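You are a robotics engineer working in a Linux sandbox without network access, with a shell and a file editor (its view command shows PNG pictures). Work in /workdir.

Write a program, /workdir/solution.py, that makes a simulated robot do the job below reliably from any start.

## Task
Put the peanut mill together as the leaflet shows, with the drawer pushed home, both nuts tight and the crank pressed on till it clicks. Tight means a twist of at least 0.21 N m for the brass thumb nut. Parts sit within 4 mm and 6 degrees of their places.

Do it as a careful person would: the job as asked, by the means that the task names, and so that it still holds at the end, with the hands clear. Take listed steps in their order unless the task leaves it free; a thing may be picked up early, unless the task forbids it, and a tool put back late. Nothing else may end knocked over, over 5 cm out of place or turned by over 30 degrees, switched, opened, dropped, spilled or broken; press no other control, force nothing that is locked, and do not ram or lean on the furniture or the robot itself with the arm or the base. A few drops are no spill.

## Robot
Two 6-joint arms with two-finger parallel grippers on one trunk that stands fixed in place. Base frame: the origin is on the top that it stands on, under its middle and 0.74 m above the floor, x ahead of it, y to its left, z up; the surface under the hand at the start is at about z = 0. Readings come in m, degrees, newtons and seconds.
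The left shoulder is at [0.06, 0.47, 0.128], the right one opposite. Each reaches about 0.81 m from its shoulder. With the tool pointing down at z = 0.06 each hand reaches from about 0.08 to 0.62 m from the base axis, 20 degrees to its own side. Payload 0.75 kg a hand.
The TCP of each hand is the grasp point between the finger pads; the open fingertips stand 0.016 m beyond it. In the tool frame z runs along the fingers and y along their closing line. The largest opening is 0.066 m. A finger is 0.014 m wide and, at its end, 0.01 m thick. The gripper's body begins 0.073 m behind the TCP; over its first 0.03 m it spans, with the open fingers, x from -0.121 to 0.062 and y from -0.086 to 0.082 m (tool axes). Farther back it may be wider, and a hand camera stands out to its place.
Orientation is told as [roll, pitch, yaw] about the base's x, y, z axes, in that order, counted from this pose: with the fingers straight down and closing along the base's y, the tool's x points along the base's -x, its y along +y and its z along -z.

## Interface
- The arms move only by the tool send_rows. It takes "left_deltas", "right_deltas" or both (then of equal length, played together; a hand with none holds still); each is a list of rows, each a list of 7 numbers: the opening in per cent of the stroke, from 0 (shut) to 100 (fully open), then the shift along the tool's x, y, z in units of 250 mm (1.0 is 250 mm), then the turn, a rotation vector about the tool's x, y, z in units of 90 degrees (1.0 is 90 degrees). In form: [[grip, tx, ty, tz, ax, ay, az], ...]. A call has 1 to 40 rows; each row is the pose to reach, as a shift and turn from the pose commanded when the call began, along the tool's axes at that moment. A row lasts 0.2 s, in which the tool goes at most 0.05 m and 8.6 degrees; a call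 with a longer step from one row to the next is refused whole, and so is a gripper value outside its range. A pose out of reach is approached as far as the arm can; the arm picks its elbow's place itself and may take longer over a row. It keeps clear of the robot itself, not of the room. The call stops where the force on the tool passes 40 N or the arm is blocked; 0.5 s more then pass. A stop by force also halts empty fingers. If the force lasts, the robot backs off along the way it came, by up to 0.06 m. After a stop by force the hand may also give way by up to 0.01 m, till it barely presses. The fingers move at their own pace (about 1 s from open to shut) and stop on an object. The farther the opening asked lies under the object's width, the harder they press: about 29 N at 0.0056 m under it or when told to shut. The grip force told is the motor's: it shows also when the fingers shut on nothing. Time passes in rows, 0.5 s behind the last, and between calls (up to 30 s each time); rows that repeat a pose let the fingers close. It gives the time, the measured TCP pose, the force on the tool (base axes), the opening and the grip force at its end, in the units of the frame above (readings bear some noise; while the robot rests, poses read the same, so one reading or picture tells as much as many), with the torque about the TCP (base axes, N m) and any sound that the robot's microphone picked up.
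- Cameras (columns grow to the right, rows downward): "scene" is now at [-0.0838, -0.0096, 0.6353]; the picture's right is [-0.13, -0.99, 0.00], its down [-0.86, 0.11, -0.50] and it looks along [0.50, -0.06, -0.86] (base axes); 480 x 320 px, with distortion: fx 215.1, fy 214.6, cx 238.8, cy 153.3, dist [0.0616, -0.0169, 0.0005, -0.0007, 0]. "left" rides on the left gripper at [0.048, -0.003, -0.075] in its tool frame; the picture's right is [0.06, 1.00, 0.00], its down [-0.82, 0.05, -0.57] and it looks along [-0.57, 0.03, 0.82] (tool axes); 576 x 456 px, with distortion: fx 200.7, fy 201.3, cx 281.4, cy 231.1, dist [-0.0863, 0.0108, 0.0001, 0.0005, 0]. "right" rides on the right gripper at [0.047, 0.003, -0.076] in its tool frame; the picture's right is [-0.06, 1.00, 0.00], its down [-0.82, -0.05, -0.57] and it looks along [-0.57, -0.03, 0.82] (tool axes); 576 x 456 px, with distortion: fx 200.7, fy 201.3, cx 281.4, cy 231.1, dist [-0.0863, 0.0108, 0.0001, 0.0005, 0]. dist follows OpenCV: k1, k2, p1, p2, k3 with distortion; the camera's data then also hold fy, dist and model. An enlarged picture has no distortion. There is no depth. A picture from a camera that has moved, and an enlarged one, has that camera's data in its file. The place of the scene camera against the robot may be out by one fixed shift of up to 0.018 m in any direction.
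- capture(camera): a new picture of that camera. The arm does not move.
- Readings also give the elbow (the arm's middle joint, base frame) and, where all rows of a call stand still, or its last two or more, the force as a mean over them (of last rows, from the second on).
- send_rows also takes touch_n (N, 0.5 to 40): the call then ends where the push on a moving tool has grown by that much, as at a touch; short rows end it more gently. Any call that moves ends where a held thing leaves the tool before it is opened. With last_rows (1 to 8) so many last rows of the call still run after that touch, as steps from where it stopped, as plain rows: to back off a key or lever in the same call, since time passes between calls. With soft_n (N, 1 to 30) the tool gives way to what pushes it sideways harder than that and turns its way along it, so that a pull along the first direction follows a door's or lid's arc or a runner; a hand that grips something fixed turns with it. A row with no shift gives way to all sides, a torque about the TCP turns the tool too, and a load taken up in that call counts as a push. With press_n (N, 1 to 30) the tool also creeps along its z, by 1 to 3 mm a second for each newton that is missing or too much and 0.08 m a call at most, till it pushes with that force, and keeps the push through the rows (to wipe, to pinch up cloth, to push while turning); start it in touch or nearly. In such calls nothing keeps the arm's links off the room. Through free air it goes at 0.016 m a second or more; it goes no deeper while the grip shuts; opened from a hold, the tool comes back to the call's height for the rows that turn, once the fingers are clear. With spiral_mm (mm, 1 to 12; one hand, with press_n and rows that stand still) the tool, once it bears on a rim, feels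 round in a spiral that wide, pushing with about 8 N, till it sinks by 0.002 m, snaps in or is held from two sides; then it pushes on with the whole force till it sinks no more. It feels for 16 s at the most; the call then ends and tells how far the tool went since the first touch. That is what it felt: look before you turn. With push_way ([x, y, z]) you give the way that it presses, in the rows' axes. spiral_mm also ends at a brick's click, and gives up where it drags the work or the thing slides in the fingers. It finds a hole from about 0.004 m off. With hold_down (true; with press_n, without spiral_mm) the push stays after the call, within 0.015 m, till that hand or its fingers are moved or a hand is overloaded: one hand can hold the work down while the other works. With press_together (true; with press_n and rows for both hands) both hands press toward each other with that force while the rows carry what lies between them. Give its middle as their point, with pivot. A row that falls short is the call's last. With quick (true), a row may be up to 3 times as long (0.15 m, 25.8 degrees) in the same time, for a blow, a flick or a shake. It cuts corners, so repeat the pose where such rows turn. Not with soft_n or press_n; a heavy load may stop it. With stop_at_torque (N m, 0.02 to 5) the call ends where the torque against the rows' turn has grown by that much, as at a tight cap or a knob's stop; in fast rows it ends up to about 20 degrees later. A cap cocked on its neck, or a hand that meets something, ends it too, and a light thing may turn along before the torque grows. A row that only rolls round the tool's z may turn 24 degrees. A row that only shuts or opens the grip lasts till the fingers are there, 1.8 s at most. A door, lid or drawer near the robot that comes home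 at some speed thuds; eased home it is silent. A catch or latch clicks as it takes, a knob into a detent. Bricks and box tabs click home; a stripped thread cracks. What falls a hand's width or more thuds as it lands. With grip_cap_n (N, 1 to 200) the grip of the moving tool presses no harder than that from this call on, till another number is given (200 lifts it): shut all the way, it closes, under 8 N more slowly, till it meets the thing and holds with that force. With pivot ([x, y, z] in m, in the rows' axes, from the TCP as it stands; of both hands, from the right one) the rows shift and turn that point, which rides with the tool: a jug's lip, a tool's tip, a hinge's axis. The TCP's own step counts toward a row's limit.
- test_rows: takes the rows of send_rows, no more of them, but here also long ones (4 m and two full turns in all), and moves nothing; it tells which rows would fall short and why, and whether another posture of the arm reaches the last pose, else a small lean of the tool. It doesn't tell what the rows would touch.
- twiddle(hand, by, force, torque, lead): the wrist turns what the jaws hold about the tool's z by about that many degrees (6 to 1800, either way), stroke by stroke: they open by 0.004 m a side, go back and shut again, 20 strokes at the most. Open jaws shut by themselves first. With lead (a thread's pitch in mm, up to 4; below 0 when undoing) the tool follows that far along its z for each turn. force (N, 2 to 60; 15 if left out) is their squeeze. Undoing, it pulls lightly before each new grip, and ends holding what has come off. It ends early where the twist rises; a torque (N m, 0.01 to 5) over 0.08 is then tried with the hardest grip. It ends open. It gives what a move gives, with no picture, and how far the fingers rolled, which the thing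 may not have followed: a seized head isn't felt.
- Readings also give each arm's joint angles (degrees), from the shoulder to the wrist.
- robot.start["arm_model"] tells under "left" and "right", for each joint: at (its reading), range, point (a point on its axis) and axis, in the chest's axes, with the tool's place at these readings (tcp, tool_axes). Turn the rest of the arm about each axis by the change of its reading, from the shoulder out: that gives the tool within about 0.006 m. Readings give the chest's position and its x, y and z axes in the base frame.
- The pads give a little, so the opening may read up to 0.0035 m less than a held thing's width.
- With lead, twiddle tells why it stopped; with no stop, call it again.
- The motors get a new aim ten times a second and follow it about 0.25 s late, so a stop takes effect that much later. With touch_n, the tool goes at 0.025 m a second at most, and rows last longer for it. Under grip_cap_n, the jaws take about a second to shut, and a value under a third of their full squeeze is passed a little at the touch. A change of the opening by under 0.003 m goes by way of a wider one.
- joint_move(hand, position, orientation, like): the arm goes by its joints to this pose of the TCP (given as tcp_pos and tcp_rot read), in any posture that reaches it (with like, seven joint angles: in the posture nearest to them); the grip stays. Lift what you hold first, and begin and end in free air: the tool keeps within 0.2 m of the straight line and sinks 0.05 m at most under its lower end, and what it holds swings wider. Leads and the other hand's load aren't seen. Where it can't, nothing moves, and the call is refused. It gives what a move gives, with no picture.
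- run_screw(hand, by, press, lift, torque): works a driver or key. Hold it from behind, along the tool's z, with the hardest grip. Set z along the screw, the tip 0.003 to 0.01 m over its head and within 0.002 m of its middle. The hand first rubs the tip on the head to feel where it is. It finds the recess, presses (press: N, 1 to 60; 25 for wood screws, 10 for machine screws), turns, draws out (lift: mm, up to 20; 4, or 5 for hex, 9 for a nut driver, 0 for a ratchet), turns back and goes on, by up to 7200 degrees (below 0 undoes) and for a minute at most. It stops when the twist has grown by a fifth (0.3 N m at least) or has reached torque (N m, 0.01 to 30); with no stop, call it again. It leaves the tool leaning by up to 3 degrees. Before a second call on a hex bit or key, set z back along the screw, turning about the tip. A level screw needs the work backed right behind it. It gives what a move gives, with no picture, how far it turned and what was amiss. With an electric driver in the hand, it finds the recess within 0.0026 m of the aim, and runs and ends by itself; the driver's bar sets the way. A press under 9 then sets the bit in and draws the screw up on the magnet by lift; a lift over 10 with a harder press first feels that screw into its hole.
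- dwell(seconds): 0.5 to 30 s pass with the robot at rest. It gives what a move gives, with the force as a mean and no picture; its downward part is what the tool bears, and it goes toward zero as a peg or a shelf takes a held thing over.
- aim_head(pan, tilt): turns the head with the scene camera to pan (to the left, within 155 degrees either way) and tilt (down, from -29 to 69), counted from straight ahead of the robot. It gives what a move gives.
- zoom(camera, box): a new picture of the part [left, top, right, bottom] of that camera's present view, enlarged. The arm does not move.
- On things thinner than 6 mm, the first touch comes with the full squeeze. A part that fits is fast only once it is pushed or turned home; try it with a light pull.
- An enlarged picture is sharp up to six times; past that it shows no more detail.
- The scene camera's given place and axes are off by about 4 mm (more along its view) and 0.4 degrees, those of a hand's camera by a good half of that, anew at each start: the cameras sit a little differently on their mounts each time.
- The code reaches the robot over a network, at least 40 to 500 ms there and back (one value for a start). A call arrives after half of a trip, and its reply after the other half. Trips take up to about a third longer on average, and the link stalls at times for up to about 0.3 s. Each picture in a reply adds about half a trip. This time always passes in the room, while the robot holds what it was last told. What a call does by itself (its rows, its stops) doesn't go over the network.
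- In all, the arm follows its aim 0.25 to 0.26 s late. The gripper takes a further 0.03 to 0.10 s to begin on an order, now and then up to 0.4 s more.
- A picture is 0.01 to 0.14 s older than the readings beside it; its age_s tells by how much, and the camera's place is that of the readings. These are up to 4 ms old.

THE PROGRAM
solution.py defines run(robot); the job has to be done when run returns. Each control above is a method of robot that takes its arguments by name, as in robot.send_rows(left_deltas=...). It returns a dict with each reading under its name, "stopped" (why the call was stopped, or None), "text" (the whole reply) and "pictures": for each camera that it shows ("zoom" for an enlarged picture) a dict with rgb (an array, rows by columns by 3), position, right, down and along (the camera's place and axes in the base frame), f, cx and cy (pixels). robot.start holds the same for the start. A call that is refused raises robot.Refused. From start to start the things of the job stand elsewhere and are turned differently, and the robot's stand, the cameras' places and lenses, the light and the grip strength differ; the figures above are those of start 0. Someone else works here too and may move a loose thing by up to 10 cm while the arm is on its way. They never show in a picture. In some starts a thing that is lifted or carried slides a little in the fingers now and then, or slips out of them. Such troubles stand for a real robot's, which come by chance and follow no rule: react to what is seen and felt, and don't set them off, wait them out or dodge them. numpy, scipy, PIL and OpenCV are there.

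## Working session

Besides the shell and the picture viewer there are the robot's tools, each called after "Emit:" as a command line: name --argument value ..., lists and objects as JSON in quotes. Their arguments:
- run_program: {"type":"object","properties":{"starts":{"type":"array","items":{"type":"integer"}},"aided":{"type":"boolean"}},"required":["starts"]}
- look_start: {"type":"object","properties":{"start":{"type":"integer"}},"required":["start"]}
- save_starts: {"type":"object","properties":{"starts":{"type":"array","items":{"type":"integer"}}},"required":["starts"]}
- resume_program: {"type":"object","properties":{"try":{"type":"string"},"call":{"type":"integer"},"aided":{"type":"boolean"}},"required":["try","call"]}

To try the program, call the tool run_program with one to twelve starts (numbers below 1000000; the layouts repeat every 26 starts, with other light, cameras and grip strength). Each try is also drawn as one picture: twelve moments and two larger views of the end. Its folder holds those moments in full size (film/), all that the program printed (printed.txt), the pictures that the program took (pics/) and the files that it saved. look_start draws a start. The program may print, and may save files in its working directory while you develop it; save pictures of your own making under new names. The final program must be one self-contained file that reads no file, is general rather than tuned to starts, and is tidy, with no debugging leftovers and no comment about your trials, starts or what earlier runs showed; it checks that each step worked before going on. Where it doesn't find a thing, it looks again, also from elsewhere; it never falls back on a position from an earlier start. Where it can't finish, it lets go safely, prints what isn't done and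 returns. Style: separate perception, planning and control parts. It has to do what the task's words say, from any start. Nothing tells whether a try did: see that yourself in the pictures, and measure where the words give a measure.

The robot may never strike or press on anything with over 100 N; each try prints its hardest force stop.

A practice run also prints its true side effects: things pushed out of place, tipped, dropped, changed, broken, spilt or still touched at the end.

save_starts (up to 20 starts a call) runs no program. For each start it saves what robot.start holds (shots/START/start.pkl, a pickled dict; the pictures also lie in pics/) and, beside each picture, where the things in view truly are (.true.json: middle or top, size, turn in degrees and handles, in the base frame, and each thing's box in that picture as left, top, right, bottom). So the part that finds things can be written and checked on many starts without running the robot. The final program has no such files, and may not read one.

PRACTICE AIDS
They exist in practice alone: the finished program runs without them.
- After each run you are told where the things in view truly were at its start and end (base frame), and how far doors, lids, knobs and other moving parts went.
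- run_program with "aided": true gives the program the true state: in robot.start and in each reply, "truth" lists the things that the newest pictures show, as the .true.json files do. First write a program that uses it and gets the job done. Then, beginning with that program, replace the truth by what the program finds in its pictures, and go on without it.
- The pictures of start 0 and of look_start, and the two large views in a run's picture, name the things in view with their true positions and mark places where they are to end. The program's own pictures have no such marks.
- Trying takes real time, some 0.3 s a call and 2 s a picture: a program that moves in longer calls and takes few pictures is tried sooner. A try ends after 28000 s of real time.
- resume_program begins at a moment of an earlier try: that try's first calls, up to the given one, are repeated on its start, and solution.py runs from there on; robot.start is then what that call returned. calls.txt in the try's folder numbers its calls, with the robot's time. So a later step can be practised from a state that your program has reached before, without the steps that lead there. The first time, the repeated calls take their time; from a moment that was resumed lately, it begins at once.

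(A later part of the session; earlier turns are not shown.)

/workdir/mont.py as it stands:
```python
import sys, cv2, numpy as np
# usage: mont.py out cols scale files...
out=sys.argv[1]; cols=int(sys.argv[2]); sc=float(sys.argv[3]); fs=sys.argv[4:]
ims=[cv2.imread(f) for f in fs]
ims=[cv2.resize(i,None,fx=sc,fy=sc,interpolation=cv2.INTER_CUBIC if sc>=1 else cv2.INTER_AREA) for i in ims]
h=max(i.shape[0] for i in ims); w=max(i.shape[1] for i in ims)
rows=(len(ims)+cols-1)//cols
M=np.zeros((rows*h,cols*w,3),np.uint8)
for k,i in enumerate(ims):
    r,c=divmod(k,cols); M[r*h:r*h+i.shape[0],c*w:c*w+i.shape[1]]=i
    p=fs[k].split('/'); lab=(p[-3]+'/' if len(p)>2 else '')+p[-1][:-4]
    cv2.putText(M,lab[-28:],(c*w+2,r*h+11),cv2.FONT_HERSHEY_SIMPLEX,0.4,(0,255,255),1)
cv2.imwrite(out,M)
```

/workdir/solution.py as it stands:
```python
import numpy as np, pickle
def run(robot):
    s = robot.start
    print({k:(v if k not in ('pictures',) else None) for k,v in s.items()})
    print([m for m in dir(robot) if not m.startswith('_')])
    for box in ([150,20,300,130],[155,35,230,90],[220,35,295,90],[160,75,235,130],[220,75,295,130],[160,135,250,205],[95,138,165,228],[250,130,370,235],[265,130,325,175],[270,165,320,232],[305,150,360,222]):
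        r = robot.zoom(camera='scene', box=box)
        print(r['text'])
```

View /tmp/a.png

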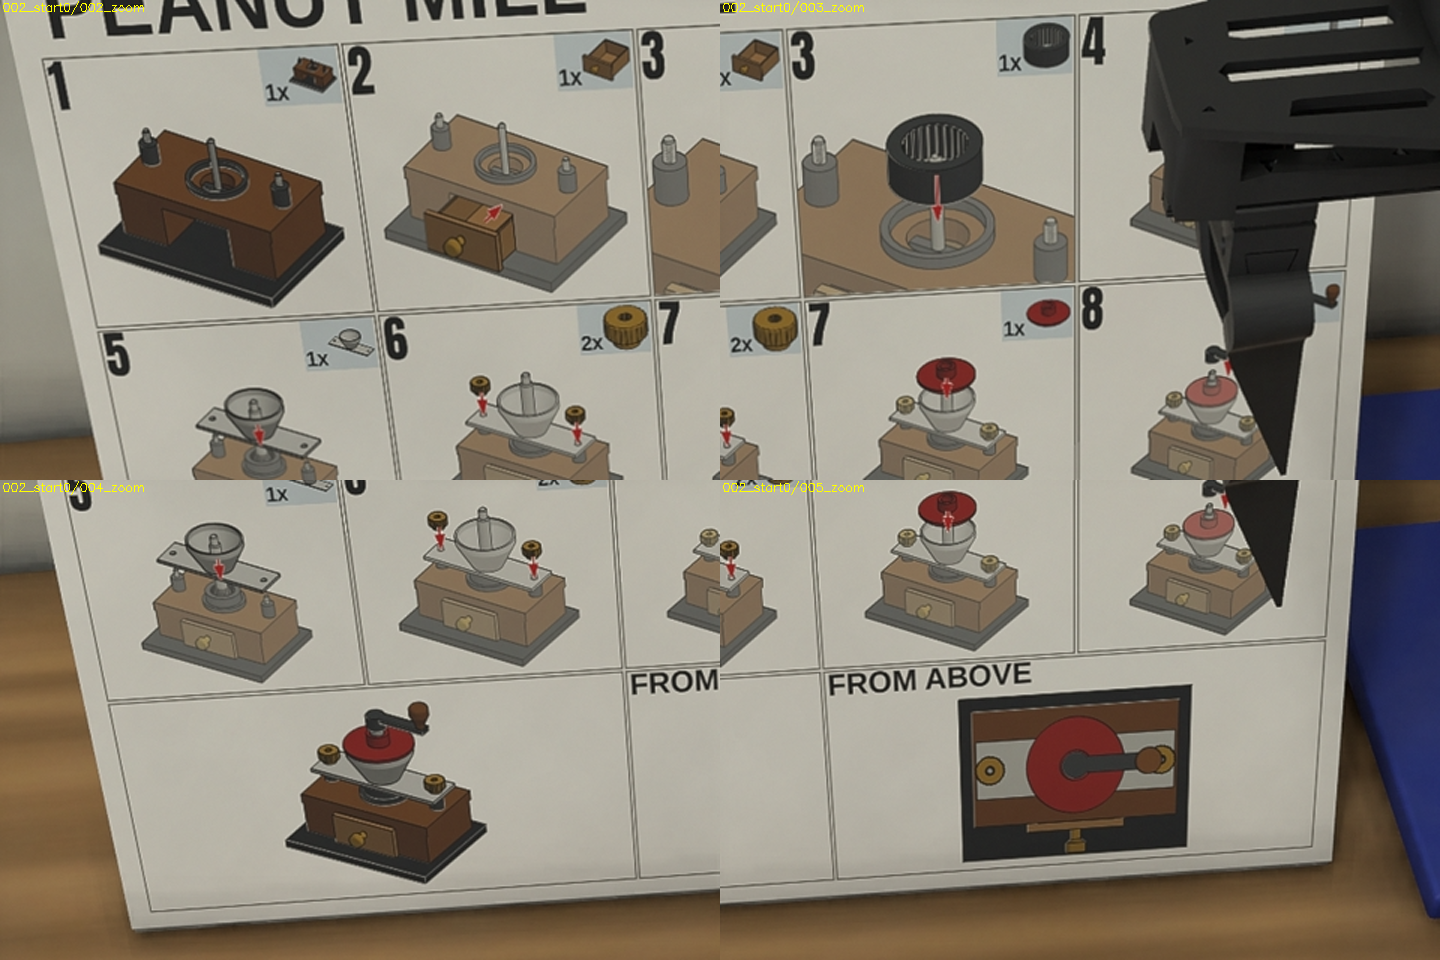

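View /tmp/b.png

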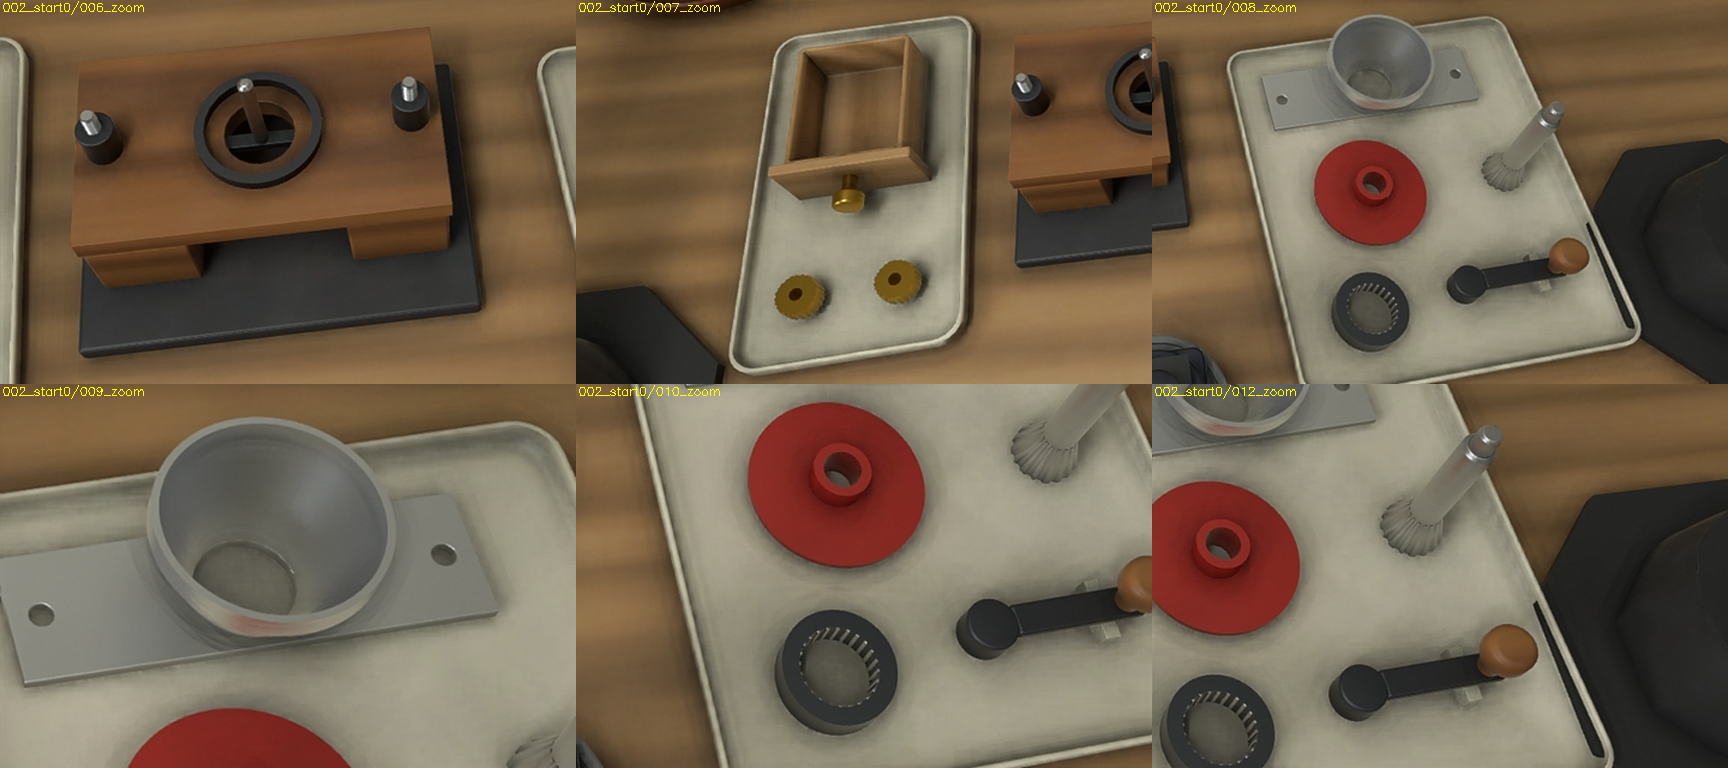

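View /workdir/runs/002_start0/film.png

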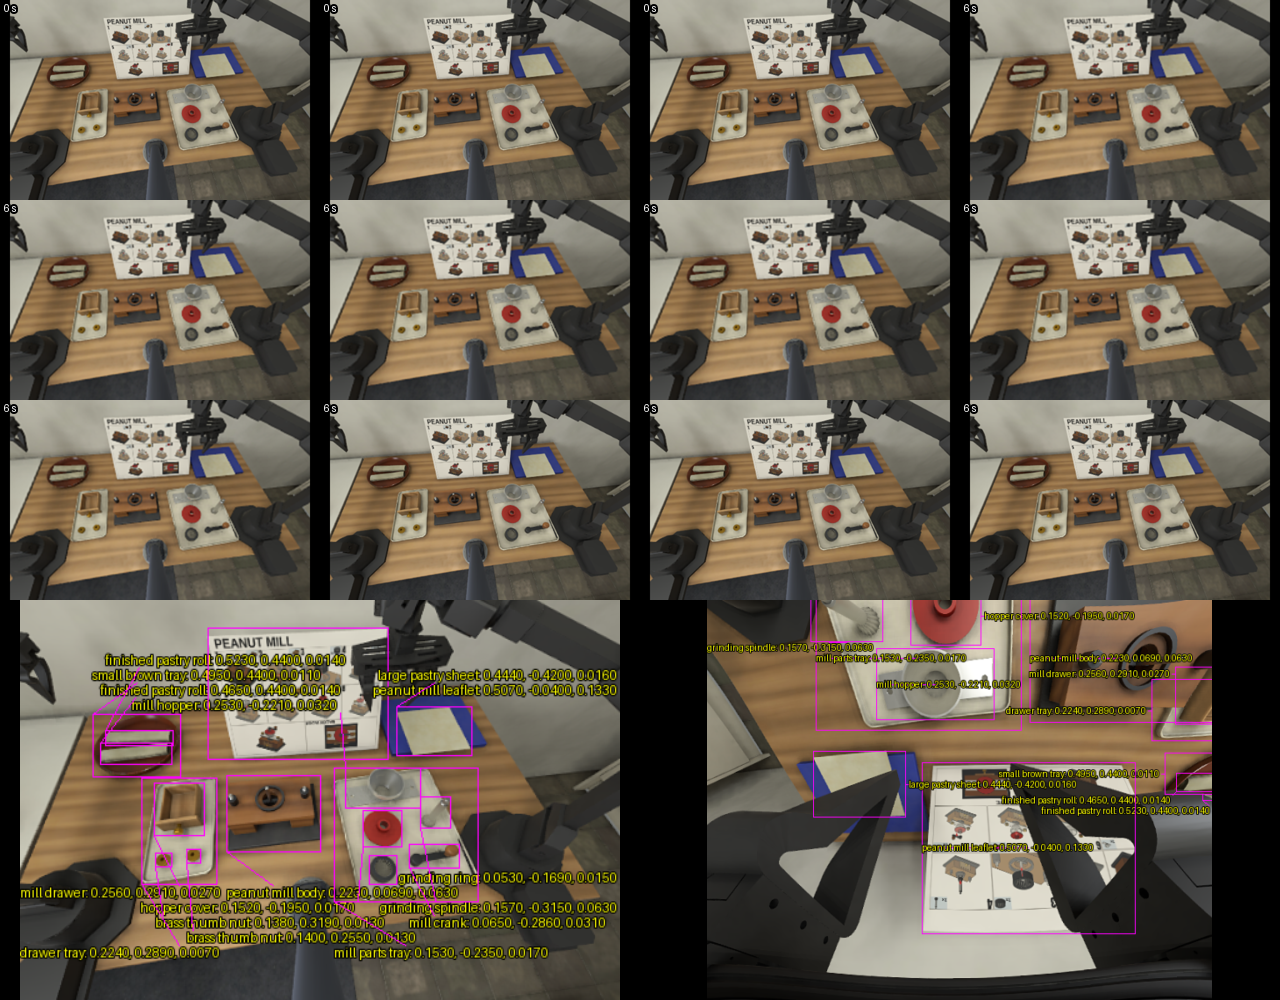

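```bash
cd /workdir; python3 mont.py /tmp/a.png 4 1.0 shots/{1,2,3,4,5,6,7,8,9,10,11,12}/pics/000_scene.png; python3 - <<'EOF'
import json,pickle
for s in range(13):
    t=json.load(open(f'shots/{s}/pics/000_scene.true.json'))['things']
    st=pickle.load(open(f'shots/{s}/start.pkl','rb'))
    print(s, st['left_tcp_pos'],st['right_tcp_pos'],st['head pan, tilt'],st['pictures']['scene']['position'], st['chest position'])
    for o in t:
        if any(k in o['name'] for k in ('mill','grind','hopper','nut','drawer')): print('    ',o['name'],o['centre'],o.get('size'),o.get('yaw'))
EOF
```

```text
0 [0.3963, 0.4696, 0.2722] [0.2992, -0.1886, 0.2795] [-7.2, 59.7] [-0.0838 -0.0096  0.6353] [0.0, -0.0, 0.128]
     peanut mill body [0.223, 0.069, 0.063] [0.22, 0.16, 0.125] -90.0
     mill drawer [0.256, 0.291, 0.027] [0.094, 0.129, 0.045] -88.0
     grinding ring [0.053, -0.169, 0.015] [0.056, 0.056, 0.022] -88.0
     grinding spindle [0.157, -0.315, 0.063] [0.035, 0.035, 0.118] -88.0
     mill hopper [0.253, -0.221, 0.032] [0.19, 0.091, 0.055] -88.0
     hopper cover [0.152, -0.195, 0.017] [0.094, 0.094, 0.026] -88.0
     brass thumb nut [0.138, 0.319, 0.013] [0.028, 0.028, 0.018] -88.0
     brass thumb nut [0.14, 0.255, 0.013] [0.028, 0.028, 0.018] -88.0
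     mill crank [0.065, -0.286, 0.031] [0.096, 0.026, 0.054] -88.0
     peanut mill leaflet [0.507, -0.04, 0.133] [0.42, 0.193, 0.265] -92.0
     mill parts tray [0.153, -0.235, 0.017] [0.27, 0.31, 0.034] -88.0
     drawer tray [0.224, 0.289, 0.007] [0.15, 0.26, 0.014] -88.0
1 [0.2861, 0.0428, 0.2777] [0.2982, -0.19, 0.2798] [-1.9, 62.5] [-0.0875 -0.0024  0.6317] [-0.0001, 0.0, 0.128]
     peanut mill body [0.236, 0.06, 0.063] [0.22, 0.16, 0.125] -77.0
     mill drawer [0.214, 0.291, 0.027] [0.094, 0.129, 0.045] -85.0
     grinding ring [0.067, -0.158, 0.015] [0.056, 0.056, 0.022] -98.0
     grinding spindle [0.144, -0.32, 0.063] [0.035, 0.035, 0.118] -98.0
     mill hopper [0.255, -0.244, 0.032] [0.19, 0.091, 0.055] -98.0
     hopper cover [0.16, -0.201, 0.017] [0.094, 0.094, 0.026] -98.0
     brass thumb nut [0.095, 0.313, 0.013] [0.028, 0.028, 0.018] -85.0
     brass thumb nut [0.1, 0.249, 0.013] [0.028, 0.028, 0.018] -85.0
     mill crank [0.06, -0.275, 0.031] [0.096, 0.026, 0.054] -98.0
     peanut mill leaflet [0.453, 0.084, 0.133] [0.42, 0.193, 0.265] -90.0
     mill parts tray [0.155, -0.241, 0.017] [0.27, 0.31, 0.034] -98.0
     drawer tray [0.182, 0.288, 0.007] [0.15, 0.26, 0.014] -85.0
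2 [0.3966, 0.4691, 0.2734] [0.3349, -0.3356, 0.2799] [0.1, 63.8] [-8.93e-02  1.00e-04  6.30e-01] [-0.0001, -0.0, 0.1279]
     peanut mill body [0.244, 0.037, 0.063] [0.22, 0.16, 0.125] -99.0
     mill drawer [0.15, 0.311, 0.027] [0.094, 0.129, 0.045] -86.0
     grinding ring [0.052, -0.17, 0.015] [0.056, 0.056, 0.022] -90.0
     grinding spindle [0.15, -0.32, 0.063] [0.035, 0.035, 0.118] -90.0
     mill hopper [0.25, -0.23, 0.032] [0.19, 0.091, 0.055] -90.0
     hopper cover [0.15, -0.2, 0.017] [0.094, 0.094, 0.026] -90.0
     brass thumb nut [0.031, 0.335, 0.013] [0.028, 0.028, 0.018] -86.0
     brass thumb nut [0.036, 0.271, 0.013] [0.028, 0.028, 0.018] -86.0
     mill crank [0.06, -0.287, 0.031] [0.096, 0.026, 0.054] -90.0
     mill parts tray [0.15, -0.24, 0.017] [0.27, 0.31, 0.034] -90.0
     drawer tray [0.118, 0.308, 0.007] [0.15, 0.26, 0.014] -86.0
3 [0.3958, 0.4687, 0.2737] [0.3087, -0.2826, 0.2799] [4.2, 66.6] [-0.0939  0.0048  0.6266] [-0.0001, 0.0, 0.1279]
     peanut mill body [0.226, 0.03, 0.063] [0.22, 0.16, 0.125] -95.0
     mill drawer [0.129, 0.293, 0.027] [0.094, 0.129, 0.045] -90.0
     grinding ring [0.052, -0.17, 0.015] [0.056, 0.056, 0.022] -90.0
     grinding spindle [0.15, -0.32, 0.063] [0.035, 0.035, 0.118] -90.0
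     mill hopper [0.25, -0.23, 0.032] [0.19, 0.091, 0.055] -90.0
     hopper cover [0.15, -0.2, 0.017] [0.094, 0.094, 0.026] -90.0
     brass thumb nut [0.012, 0.324, 0.013] [0.028, 0.028, 0.018] -90.0
     brass thumb nut [0.012, 0.26, 0.013] [0.028, 0.028, 0.018] -90.0
     mill crank [0.06, -0.287, 0.031] [0.096, 0.026, 0.054] -90.0
     mill parts tray [0.15, -0.24, 0.017] [0.27, 0.31, 0.034] -90.0
     peanut mill leaflet [0.506, 0.03, 0.133] [0.42, 0.193, 0.265] -85.0
4 [0.2832, 0.0574, 0.2781] [0.3335, -0.2523, 0.2795] [3.4, 67.5] [-0.0951  0.0039  0.6257] [-0.0, 0.0001, 0.1281]
     peanut mill body [0.223, 0.073, 0.063] [0.22, 0.16, 0.125] -93.0
     mill drawer [0.244, 0.319, 0.027] [0.094, 0.129, 0.045] -84.0
     grinding ring [0.06, -0.163, 0.015] [0.056, 0.056, 0.022] -87.0
     grinding spindle [0.165, -0.309, 0.063] [0.035, 0.035, 0.118] -87.0
     mill hopper [0.261, -0.214, 0.032] [0.19, 0.091, 0.055] -87.0
     hopper cover [0.159, -0.189, 0.017] [0.094, 0.094, 0.026] -87.0
     brass thumb nut [0.124, 0.338, 0.013] [0.028, 0.028, 0.018] -84.0
     brass thumb nut [0.131, 0.275, 0.013] [0.028, 0.028, 0.018] -84.0
     mill crank [0.073, -0.28, 0.031] [0.096, 0.026, 0.054] -87.0
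     peanut mill leaflet [0.508, 0.047, 0.133] [0.42, 0.193, 0.265] -94.0
     mill parts tray [0.161, -0.229, 0.017] [0.27, 0.31, 0.034] -87.0
     drawer tray [0.212, 0.316, 0.007] [0.15, 0.26, 0.014] -84.0
5 [0.285, 0.0448, 0.2777] [0.3293, -0.2578, 0.2803] [-0.1, 63.7] [-8.920e-02 -1.000e-04  6.301e-01] [-0.0002, 0.0001, 0.1279]
     peanut mill body [0.207, 0.044, 0.063] [0.22, 0.16, 0.125] -82.0
     mill drawer [0.173, 0.281, 0.027] [0.094, 0.129, 0.045] -87.0
     grinding ring [0.067, -0.161, 0.015] [0.056, 0.056, 0.022] -91.0
     grinding spindle [0.161, -0.313, 0.063] [0.035, 0.035, 0.118] -91.0
     mill hopper [0.263, -0.225, 0.032] [0.19, 0.091, 0.055] -91.0
     hopper cover [0.164, -0.193, 0.017] [0.094, 0.094, 0.026] -91.0
     brass thumb nut [0.054, 0.306, 0.013] [0.028, 0.028, 0.018] -87.0
     brass thumb nut [0.058, 0.242, 0.013] [0.028, 0.028, 0.018] -87.0
     mill crank [0.072, -0.278, 0.031] [0.096, 0.026, 0.054] -91.0
     peanut mill leaflet [0.494, 0.076, 0.133] [0.42, 0.193, 0.265] -85.0
     mill parts tray [0.163, -0.233, 0.017] [0.27, 0.31, 0.034] -91.0
     drawer tray [0.141, 0.279, 0.007] [0.15, 0.26, 0.014] -87.0
6 [0.2793, 0.0718, 0.2782] [0.3028, -0.1828, 0.3133] [6.5, 68.8] [-0.0976  0.0072  0.6242] [-0.0002, 0.0003, 0.128]
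     peanut mill body [0.234, 0.06, 0.063] [0.22, 0.16, 0.125] -99.0
     mill drawer [0.262, 0.312, 0.027] [0.094, 0.129, 0.045] -86.0
     grinding ring [0.036, -0.164, 0.015] [0.056, 0.056, 0.022] -88.0
     grinding spindle [0.14, -0.31, 0.063] [0.035, 0.035, 0.118] -88.0
     mill hopper [0.237, -0.216, 0.032] [0.19, 0.091, 0.055] -88.0
     hopper cover [0.136, -0.19, 0.017] [0.094, 0.094, 0.026] -88.0
     brass thumb nut [0.143, 0.335, 0.013] [0.028, 0.028, 0.018] -86.0
     brass thumb nut [0.148, 0.272, 0.013] [0.028, 0.028, 0.018] -86.0
     mill crank [0.049, -0.28, 0.031] [0.096, 0.026, 0.054] -88.0
     peanut mill leaflet [0.523, 0.06, 0.133] [0.42, 0.193, 0.265] -92.0
     mill parts tray [0.137, -0.23, 0.017] [0.27, 0.31, 0.034] -88.0
     drawer tray [0.23, 0.31, 0.007] [0.15, 0.26, 0.014] -86.0
7 [0.2855, 0.043, 0.2773] [0.3087, -0.2817, 0.2803] [-7.0, 62.6] [-0.0882 -0.0089  0.6315] [0.0, -0.0, 0.128]
     peanut mill body [0.238, 0.037, 0.063] [0.22, 0.16, 0.125] -100.0
     mill drawer [0.261, 0.286, 0.027] [0.094, 0.129, 0.045] -95.0
     grinding ring [0.052, -0.17, 0.015] [0.056, 0.056, 0.022] -90.0
     grinding spindle [0.15, -0.32, 0.063] [0.035, 0.035, 0.118] -90.0
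     mill hopper [0.25, -0.23, 0.032] [0.19, 0.091, 0.055] -90.0
     hopper cover [0.15, -0.2, 0.017] [0.094, 0.094, 0.026] -90.0
     brass thumb nut [0.148, 0.329, 0.013] [0.028, 0.028, 0.018] -95.0
     brass thumb nut [0.142, 0.265, 0.013] [0.028, 0.028, 0.018] -95.0
     mill crank [0.06, -0.287, 0.031] [0.096, 0.026, 0.054] -90.0
     peanut mill leaflet [0.514, -0.015, 0.133] [0.42, 0.193, 0.265] -94.0
     mill parts tray [0.15, -0.24, 0.017] [0.27, 0.31, 0.034] -90.0
     drawer tray [0.229, 0.289, 0.007] [0.15, 0.26, 0.014] -95.0
8 [0.2799, 0.0703, 0.2779] [0.2952, -0.1956, 0.2794] [-2.4, 64.0] [-0.0897 -0.0029  0.6298] [-0.0, -0.0, 0.1281]
     peanut mill body [0.241, 0.064, 0.063] [0.22, 0.16, 0.125] -96.0
     mill drawer [0.128, 0.303, 0.027] [0.094, 0.129, 0.045] -88.0
     grinding ring [0.07, -0.163, 0.015] [0.056, 0.056, 0.022] -85.0
     grinding spindle [0.18, -0.304, 0.063] [0.035, 0.035, 0.118] -85.0
     mill hopper [0.272, -0.206, 0.032] [0.19, 0.091, 0.055] -85.0
     hopper cover [0.17, -0.184, 0.017] [0.094, 0.094, 0.026] -85.0
     brass thumb nut [0.01, 0.33, 0.013] [0.028, 0.028, 0.018] -88.0
     brass thumb nut [0.012, 0.266, 0.013] [0.028, 0.028, 0.018] -88.0
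     mill crank [0.087, -0.279, 0.031] [0.096, 0.026, 0.054] -85.0
     peanut mill leaflet [0.513, 0.001, 0.133] [0.42, 0.193, 0.265] -92.0
     mill parts tray [0.173, -0.224, 0.017] [0.27, 0.31, 0.034] -85.0
     drawer tray [0.096, 0.302, 0.007] [0.15, 0.26, 0.014] -88.0
9 [0.2876, 0.0347, 0.2772] [0.2846, -0.2104, 0.2797] [1.0, 68.0] [-0.0959  0.0011  0.625 ] [0.0, -0.0, 0.128]
     peanut mill body [0.234, 0.051, 0.063] [0.22, 0.16, 0.125] -103.0
     mill drawer [0.228, 0.317, 0.027] [0.094, 0.129, 0.045] -81.0
     grinding ring [0.052, -0.17, 0.015] [0.056, 0.056, 0.022] -90.0
     grinding spindle [0.15, -0.32, 0.063] [0.035, 0.035, 0.118] -90.0
     mill hopper [0.25, -0.23, 0.032] [0.19, 0.091, 0.055] -90.0
     hopper cover [0.15, -0.2, 0.017] [0.094, 0.094, 0.026] -90.0
     brass thumb nut [0.107, 0.33, 0.013] [0.028, 0.028, 0.018] -81.0
     brass thumb nut [0.118, 0.267, 0.013] [0.028, 0.028, 0.018] -81.0
     mill crank [0.06, -0.287, 0.031] [0.096, 0.026, 0.054] -90.0
     peanut mill leaflet [0.506, 0.074, 0.133] [0.42, 0.193, 0.265] -91.0
     mill parts tray [0.15, -0.24, 0.017] [0.27, 0.31, 0.034] -90.0
     drawer tray [0.197, 0.312, 0.007] [0.15, 0.26, 0.014] -81.0
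10 [0.3963, 0.4684, 0.2736] [0.33, -0.2574, 0.2804] [5.4, 68.8] [-0.0974  0.0059  0.6243] [-0.0, -0.0001, 0.128]
     peanut mill body [0.233, 0.058, 0.063] [0.22, 0.16, 0.125] -105.0
     mill drawer [0.163, 0.283, 0.027] [0.094, 0.129, 0.045] -88.0
     grinding ring [0.045, -0.159, 0.015] [0.056, 0.056, 0.022] -92.0
     grinding spindle [0.137, -0.313, 0.063] [0.035, 0.035, 0.118] -92.0
     mill hopper [0.24, -0.227, 0.032] [0.19, 0.091, 0.055] -92.0
     hopper cover [0.142, -0.193, 0.017] [0.094, 0.094, 0.026] -92.0
     brass thumb nut [0.045, 0.312, 0.013] [0.028, 0.028, 0.018] -88.0
     brass thumb nut [0.047, 0.248, 0.013] [0.028, 0.028, 0.018] -88.0
     mill crank [0.048, -0.276, 0.031] [0.096, 0.026, 0.054] -92.0
     mill parts tray [0.14, -0.233, 0.017] [0.27, 0.31, 0.034] -92.0
     peanut mill leaflet [0.504, 0.04, 0.133] [0.42, 0.193, 0.265] -93.0
11 [0.2854, 0.0466, 0.2778] [0.3148, -0.2755, 0.2801] [-8.6, 63.4] [-0.0895 -0.0107  0.6306] [0.0001, -0.0001, 0.1281]
     peanut mill body [0.227, 0.034, 0.063] [0.22, 0.16, 0.125] -89.0
     mill drawer [0.241, 0.302, 0.027] [0.094, 0.129, 0.045] -99.0
     grinding ring [0.057, -0.166, 0.015] [0.056, 0.056, 0.022] -93.0
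     grinding spindle [0.148, -0.32, 0.063] [0.035, 0.035, 0.118] -93.0
     mill hopper [0.252, -0.235, 0.032] [0.19, 0.091, 0.055] -93.0
     hopper cover [0.154, -0.201, 0.017] [0.094, 0.094, 0.026] -93.0
     brass thumb nut [0.13, 0.353, 0.013] [0.028, 0.028, 0.018] -99.0
     brass thumb nut [0.12, 0.289, 0.013] [0.028, 0.028, 0.018] -99.0
     mill crank [0.059, -0.283, 0.031] [0.096, 0.026, 0.054] -93.0
     peanut mill leaflet [0.516, 0.011, 0.133] [0.42, 0.193, 0.265] -86.0
     mill parts tray [0.152, -0.241, 0.017] [0.27, 0.31, 0.034] -93.0
     drawer tray [0.209, 0.307, 0.007] [0.15, 0.26, 0.014] -99.0
12 [0.2847, 0.05, 0.2775] [0.2883, -0.2048, 0.2795] [3.7, 62.7] [-0.0878  0.0047  0.6315] [-0.0001, -0.0, 0.1281]
     peanut mill body [0.219, 0.062, 0.063] [0.22, 0.16, 0.125] -100.0
     mill drawer [0.177, 0.317, 0.027] [0.094, 0.129, 0.045] -80.0
     grinding ring [0.044, -0.16, 0.015] [0.056, 0.056, 0.022] -86.0
     grinding spindle [0.151, -0.303, 0.063] [0.035, 0.035, 0.118] -86.0
     mill hopper [0.245, -0.207, 0.032] [0.19, 0.091, 0.055] -86.0
     hopper cover [0.143, -0.184, 0.017] [0.094, 0.094, 0.026] -86.0
     brass thumb nut [0.056, 0.328, 0.013] [0.028, 0.028, 0.018] -80.0
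     brass thumb nut [0.068, 0.265, 0.013] [0.028, 0.028, 0.018] -80.0
     mill crank [0.059, -0.277, 0.031] [0.096, 0.026, 0.054] -86.0
     peanut mill leaflet [0.508, -0.039, 0.133] [0.42, 0.193, 0.265] -95.0
     mill parts tray [0.146, -0.224, 0.017] [0.27, 0.31, 0.034] -86.0
     drawer tray [0.146, 0.311, 0.007] [0.15, 0.26, 0.014] -80.0
```

View /tmp/a.png

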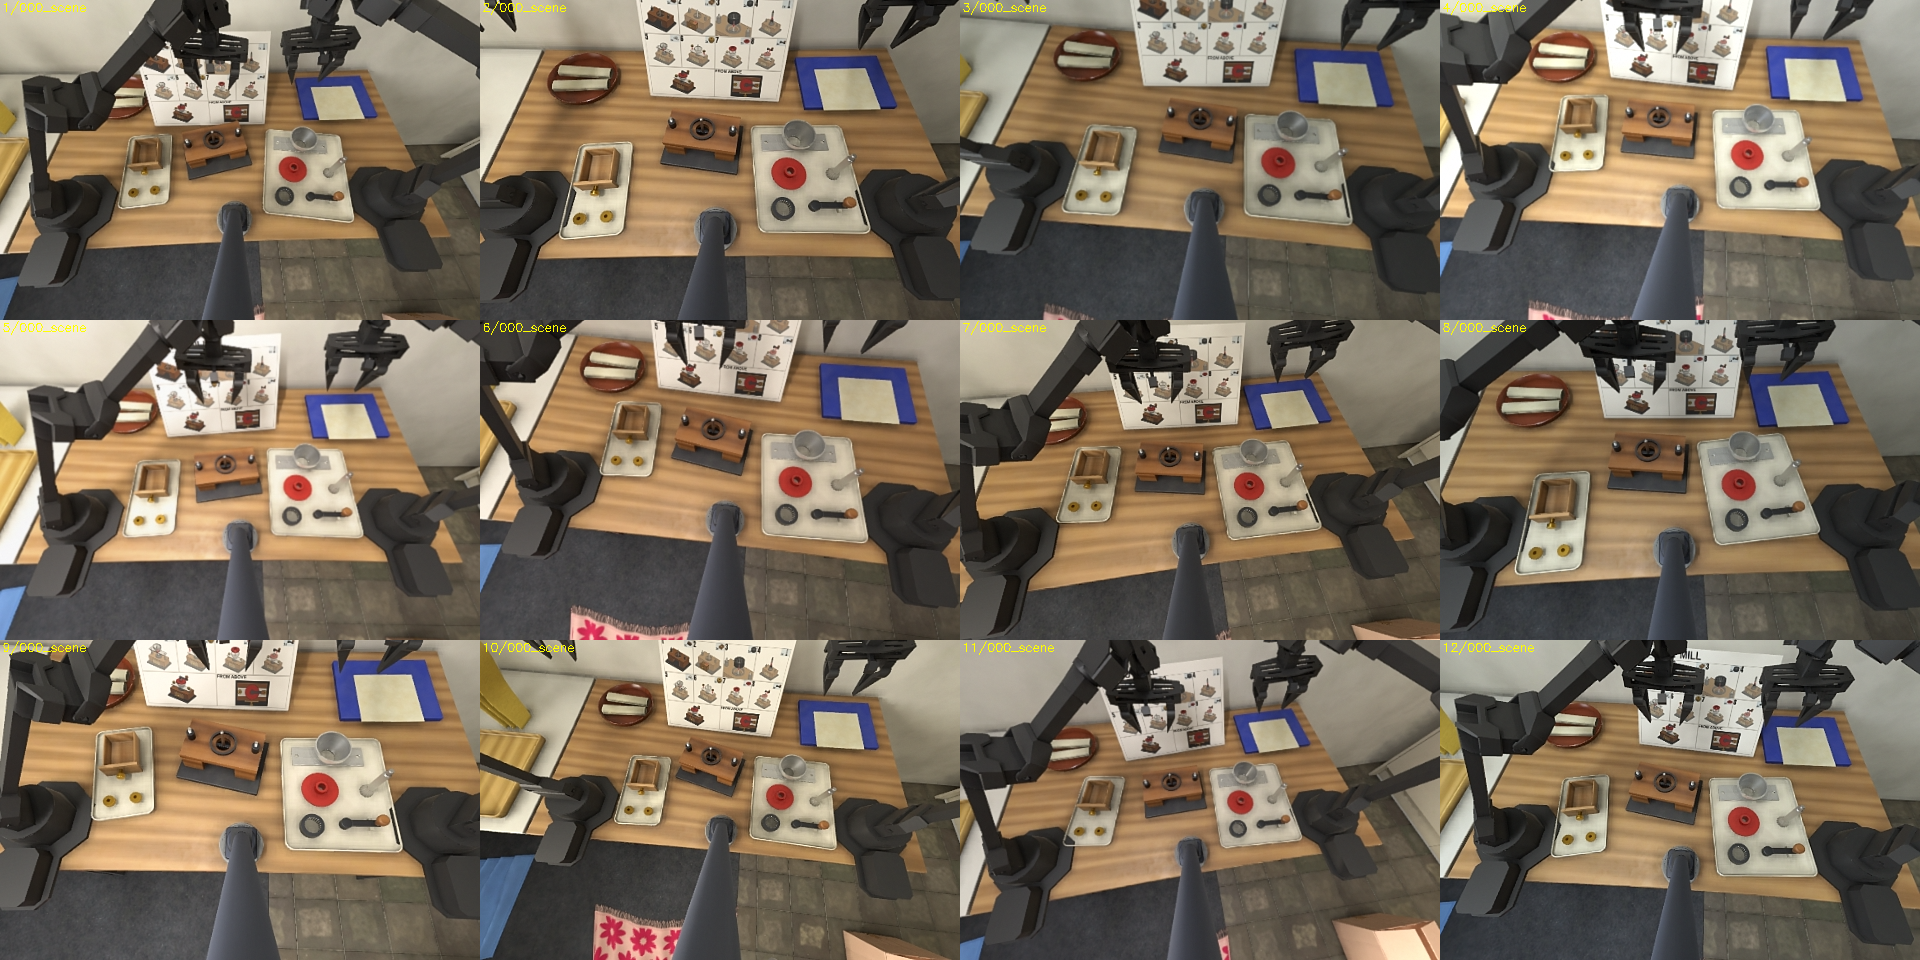

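```bash
mkdir -p /workdir/dev; cd /workdir; cat > dev/base0.py <<'EOF'
import numpy as np, pickle, time
from scipy.spatial.transform import Rotation as Rot
R0 = np.diag([-1.0, 1.0, -1.0])
def rpy(r,p,y): return Rot.from_euler('xyz',[r,p,y],degrees=True).as_matrix()@R0
class Rig:
    def __init__(s, robot):
        s.robot=robot; s.last=robot.start; s.grip={'left':100,'right':100}; s.log=[]
    def call(s,name,**k):
        r=getattr(s.robot,name)(**k)
        if 'left_tcp_pos' in r: s.last=r
        s.log.append((name,k,{a:b for a,b in r.items() if a!='pictures'},{c:{a:b for a,b in p.items()} for c,p in (r.get('pictures') or {}).items()}, {a:b for a,b in s.last.items() if a not in('pictures','text')}))
        return r
    def pose(s,h): return np.array(s.last[h+'_tcp_pos']), rpy(*s.last[h+'_tcp_rot'])
    def rows(s,h,dp,dr,step=0.03,ang=6,hold=1):
        n=int(max(1,np.ceil(np.linalg.norm(dp)/step),np.ceil(np.degrees(np.linalg.norm(dr))/ang)))
        rows=[[s.grip[h],*(dp*k/n/0.25),*(dr*k/n/(np.pi/2))] for k in range(1,n+1)]
        return [[float(x) for x in r] for r in rows+[rows[-1]]*hold]
    def step(s,h,p,R,step=0.03,**k):
        p0,Rc=s.pose(h)
        dp=Rc.T@(np.array(p)-p0); dr=Rot.from_matrix(Rc.T@R).as_rotvec()
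        return s.call('send_rows',**{h+'_deltas':s.rows(h,dp,dr,step)},**k)
    def goto(s,h,p,R,n=2,**k):
        for i in range(n):
            r=s.step(h,p,R,**k)
            p0,Rc=s.pose(h)
            print(h,'err mm',np.round((p0-p)*1000,1),'deg',np.round(np.degrees(Rot.from_matrix(Rc@R.T).as_rotvec()),1),r['stopped'],s.last[h+'_force'],s.last[h+'_joint angles'], list((r.get('pictures') or {}).keys()), r['clock'])
        return r
    def save(s):
        import cv2
        out=[]
        for name,k,r,pics,last in s.log:
            pp={}
            for c,p in pics.items():
                p=dict(p); p['rgb']=cv2.imencode('.png',np.asarray(p['rgb'])[:,:,::-1])[1]; pp[c]=p
            out.append((name,k,r,pp,last))
        pickle.dump(out,open('log.pkl','wb'))
EOF
cat dev/base0.py > solution.py; cat >> solution.py <<'EOF'
def run(robot):
    g=Rig(robot)
    try:
        h='right'
        r=g.goto(h,[0.25,-0.1,0.25],rpy(0,0,0),3)
        print(r['text'])
        r=g.call('capture',camera='right'); print(r['text'], r.keys(), r['pictures']['right'].keys())
        g.goto(h,[0.24,0.069,0.22],rpy(0,0,0),3)
        g.call('capture',camera='right')
        g.call('capture',camera='scene')
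        r=g.call('zoom',camera='right',box=[100,0,480,300]); print(r['text'], {k:v for k,v in r['pictures']['zoom'].items() if k!='rgb'}, r['pictures']['zoom']['rgb'].shape)
        g.goto(h,[0.20,0.069,0.18],rpy(0,0,0),3)
        g.call('capture',camera='right')
        g.goto(h,[0.24,0.069,0.18],rpy(0,0,45),3)
        g.call('capture',camera='right')
        g.goto(h,[0.24,0.069,0.18],rpy(0,0,90),3)
        g.call('capture',camera='right')
        g.call('capture',camera='scene')
        for d in [0.001,0.001,0.001,0.001,0.001,-0.001,-0.001,-0.001,-0.001,-0.001,-0.001]:
            r=g.call('send_rows',right_deltas=[[100,d*4,0,0,0,0,0]]); print(d,r['right_tcp_pos'],r['right_tcp_rot'],r['right_force'])
        for d in [0.001,0.001,0.001,0.001,0.001,-0.001,-0.001,-0.001,-0.001,-0.001,-0.001]:
            r=g.call('send_rows',right_deltas=[[100,0,d*4,0,0,0,0]]); print(d,r['right_tcp_pos'],r['right_tcp_rot'],r['right_force'])
        for d in [0.001,0.001,0.001,0.001,0.001,-0.001,-0.001,-0.001,-0.001,-0.001,-0.001]:
            r=g.call('send_rows',right_deltas=[[100,0,0,d*4,0,0,0]]); print(d,r['right_tcp_pos'],r['right_tcp_rot'],r['right_force'])
    finally:
        g.save()
EOF
```

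```text
(no output)
```

Emit:
run_program --starts '[0]' --aided true

```text
start 0: the program ran to its end; ended at 61 s after 56 calls; force stops 0; side effects: none; picture: runs/003_start0/film.png
truly, at the start (base frame, m): peanut mill body middle [0.223, 0.069, 0.063], turned -90.0 degrees; mill drawer middle [0.256, 0.291, 0.027], turned -88.0 degrees; grinding ring middle [0.053, -0.169, 0.015], turned -88.0 degrees; grinding spindle middle [0.157, -0.315, 0.063], turned -88.0 degrees; mill hopper middle [0.253, -0.221, 0.032], turned -88.0 degrees; hopper cover middle [0.152, -0.195, 0.017], turned -88.0 degrees; brass thumb nut middle [0.138, 0.319, 0.013], turned -88.0 degrees; brass thumb nut middle [0.14, 0.255, 0.013], turned -88.0 degrees; mill crank middle [0.065, -0.286, 0.031], turned -88.0 degrees; finished pastry roll middle [0.465, 0.44, 0.014], turned -87.0 degrees; small brown tray middle [0.495, 0.44, 0.011], turned -90.0 degrees; finished pastry roll middle [0.523, 0.44, 0.014], turned -94.0 degrees; peanut mill leaflet middle [0.507, -0.04, 0.133], turned -92.0 degrees; mill parts tray middle [0.153, -0.235, 0.017], turned -88.0 degrees; drawer tray middle [0.224, 0.289, 0.007], turned -88.0 degrees; large pastry sheet middle [0.444, -0.42, 0.016]
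truly, at the end (base frame, m): peanut mill body middle [0.223, 0.069, 0.063], turned -90.0 degrees; mill drawer middle [0.256, 0.291, 0.027], turned -88.0 degrees; grinding ring middle [0.053, -0.169, 0.015], turned -88.0 degrees; grinding spindle middle [0.157, -0.315, 0.063], turned -88.0 degrees; mill hopper middle [0.253, -0.221, 0.032], turned -88.0 degrees; hopper cover middle [0.152, -0.195, 0.017], turned -88.0 degrees; brass thumb nut middle [0.138, 0.319, 0.013], turned -88.0 degrees; brass thumb nut middle [0.14, 0.255, 0.013], turned -88.0 degrees; mill crank middle [0.065, -0.286, 0.031], turned -88.0 degrees; finished pastry roll middle [0.465, 0.44, 0.014], turned -87.0 degrees; small brown tray middle [0.495, 0.44, 0.011], turned -90.0 degrees; finished pastry roll middle [0.523, 0.44, 0.014], turned -94.0 degrees; drawer tray middle [0.224, 0.289, 0.007], turned -88.0 degrees; peanut mill leaflet middle [0.507, -0.04, 0.133], turned -92.0 degrees; mill parts tray middle [0.153, -0.235, 0.017], turned -88.0 degrees
4, 0.0, 12.3, -0.1, 114.3, 50.9] [] 20.6
right err mm [-22.2 -10.2   0.1] deg [  0.3  -0.1 -56.1] None [-0.3, 0.4, -0.3] [73.4, 53.2, 0.0, 13.2, -0.1, 113.3, 39.4] [] 22.1
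right err mm [-17.3 -10.6 -12.5] deg [ -0.8  -0.1 -47.7] None [0.5, 1.4, -1.1] [72.9, 52.4, 0.0, 17.6, 0.0, 110.9, 30.6] [] 23.4
0.001 [0.2224, 0.057, 0.1675] [-0.3, 0.6, 42.3] [2.9, 10.3, 1.3]
0.001 [0.2223, 0.0564, 0.1671] [-0.4, 0.7, 42.3] [1.0, 4.7, -0.8]
0.001 [0.2223, 0.0562, 0.1681] [-0.4, 0.7, 42.3] [2.7, 10.4, 1.9]
0.001 [0.2222, 0.0557, 0.168] [-0.4, 0.6, 42.3] [2.9, 11.4, 2.2]
0.001 [0.2218, 0.0543, 0.1673] [-0.4, 0.6, 42.3] [3.0, 11.3, 2.1]
-0.001 [0.2215, 0.0537, 0.167] [-0.5, 0.8, 42.3] [-0.2, -2.0, -2.8]
-0.001 [0.2217, 0.054, 0.1751] [0.0, 0.0, 42.3] [-2.9, -7.9, -2.6]
-0.001 [0.222, 0.0555, 0.1785] [0.2, -0.3, 42.3] [0.1, 1.6, 1.0]
-0.001 [0.2221, 0.0555, 0.1785] [0.2, -0.3, 42.3] [-0.4, -1.0, 0.0]
-0.001 [0.2222, 0.0557, 0.179] [0.1, -0.3, 42.3] [-2.1, -8.6, -2.1]
-0.001 [0.223, 0.0572, 0.1787] [0.1, -0.3, 42.3] [-1.6, -5.8, -2.0]
0.001 [0.2232, 0.0575, 0.1784] [0.1, -0.3, 42.3] [-1.0, -5.0, -0.7]
0.001 [0.2233, 0.0587, 0.1707] [-0.1, 0.2, 42.3] [1.5, 5.3, 1.7]
0.001 [0.2233, 0.0585, 0.1707] [-0.2, 0.2, 42.3] [-0.3, -0.9, -1.0]
0.001 [0.2233, 0.0585, 0.1709] [-0.2, 0.2, 42.3] [-0.4, -0.2, -0.6]
0.001 [0.2233, 0.0585, 0.171] [-0.2, 0.2, 42.3] [0.0, 2.6, 0.7]
-0.001 [0.2232, 0.0585, 0.1711] [-0.2, 0.2, 42.3] [-0.2, -0.4, -1.3]
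-0.001 [0.223, 0.0583, 0.1655] [-0.4, 0.6, 42.3] [3.1, 9.4, 1.5]
-0.001 [0.2234, 0.0582, 0.165] [-0.4, 0.6, 42.3] [2.5, 9.1, 1.0]
-0.001 [0.2231, 0.0577, 0.1652] [-0.5, 0.8, 42.3] [-0.2, 1.6, -2.1]
-0.001 [0.2231, 0.058, 0.1661] [-0.4, 0.6, 42.3] [2.2, 10.9, 0.6]
-0.001 [0.2234, 0.0568, 0.1659] [-0.4, 0.7, 42.3] [2.1, 9.7, 1.6]
0.001 [0.2238, 0.0572, 0.1649] [-0.4, 0.6, 42.4] [3.3, 10.6, 1.3]
0.001 [0.2236, 0.0562, 0.1643] [-0.4, 0.6, 42.4] [3.6, 11.8, 3.0]
0.001 [0.2234, 0.0561, 0.1632] [-0.4, 0.6, 42.4] [3.4, 11.0, 2.4]
0.001 [0.2237, 0.0561, 0.162] [-0.4, 0.6, 42.4] [3.2, 12.1, 1.8]
0.001 [0.224, 0.0562, 0.1609] [-0.4, 0.6, 42.4] [2.7, 11.5, 2.3]
-0.001 [0.2238, 0.0553, 0.1614] [-0.5, 0.7, 42.4] [-0.4, -0.2, -2.6]
-0.001 [0.2237, 0.0552, 0.1636] [-0.4, 0.6, 42.4] [1.6, 4.8, 0.6]
-0.001 [0.2234, 0.0545, 0.1665] [-0.4, 0.6, 42.4] [-2.1, -3.7, -2.5]
-0.001 [0.2237, 0.0547, 0.1737] [0.0, 0.0, 42.3] [-2.6, -6.5, -2.4]
-0.001 [0.2237, 0.0547, 0.1778] [0.1, -0.3, 42.3] [-2.2, -8.5, -3.0]
-0.001 [0.2239, 0.0551, 0.1776] [0.2, -0.4, 42.3] [0.6, 4.3, 1.8]
```

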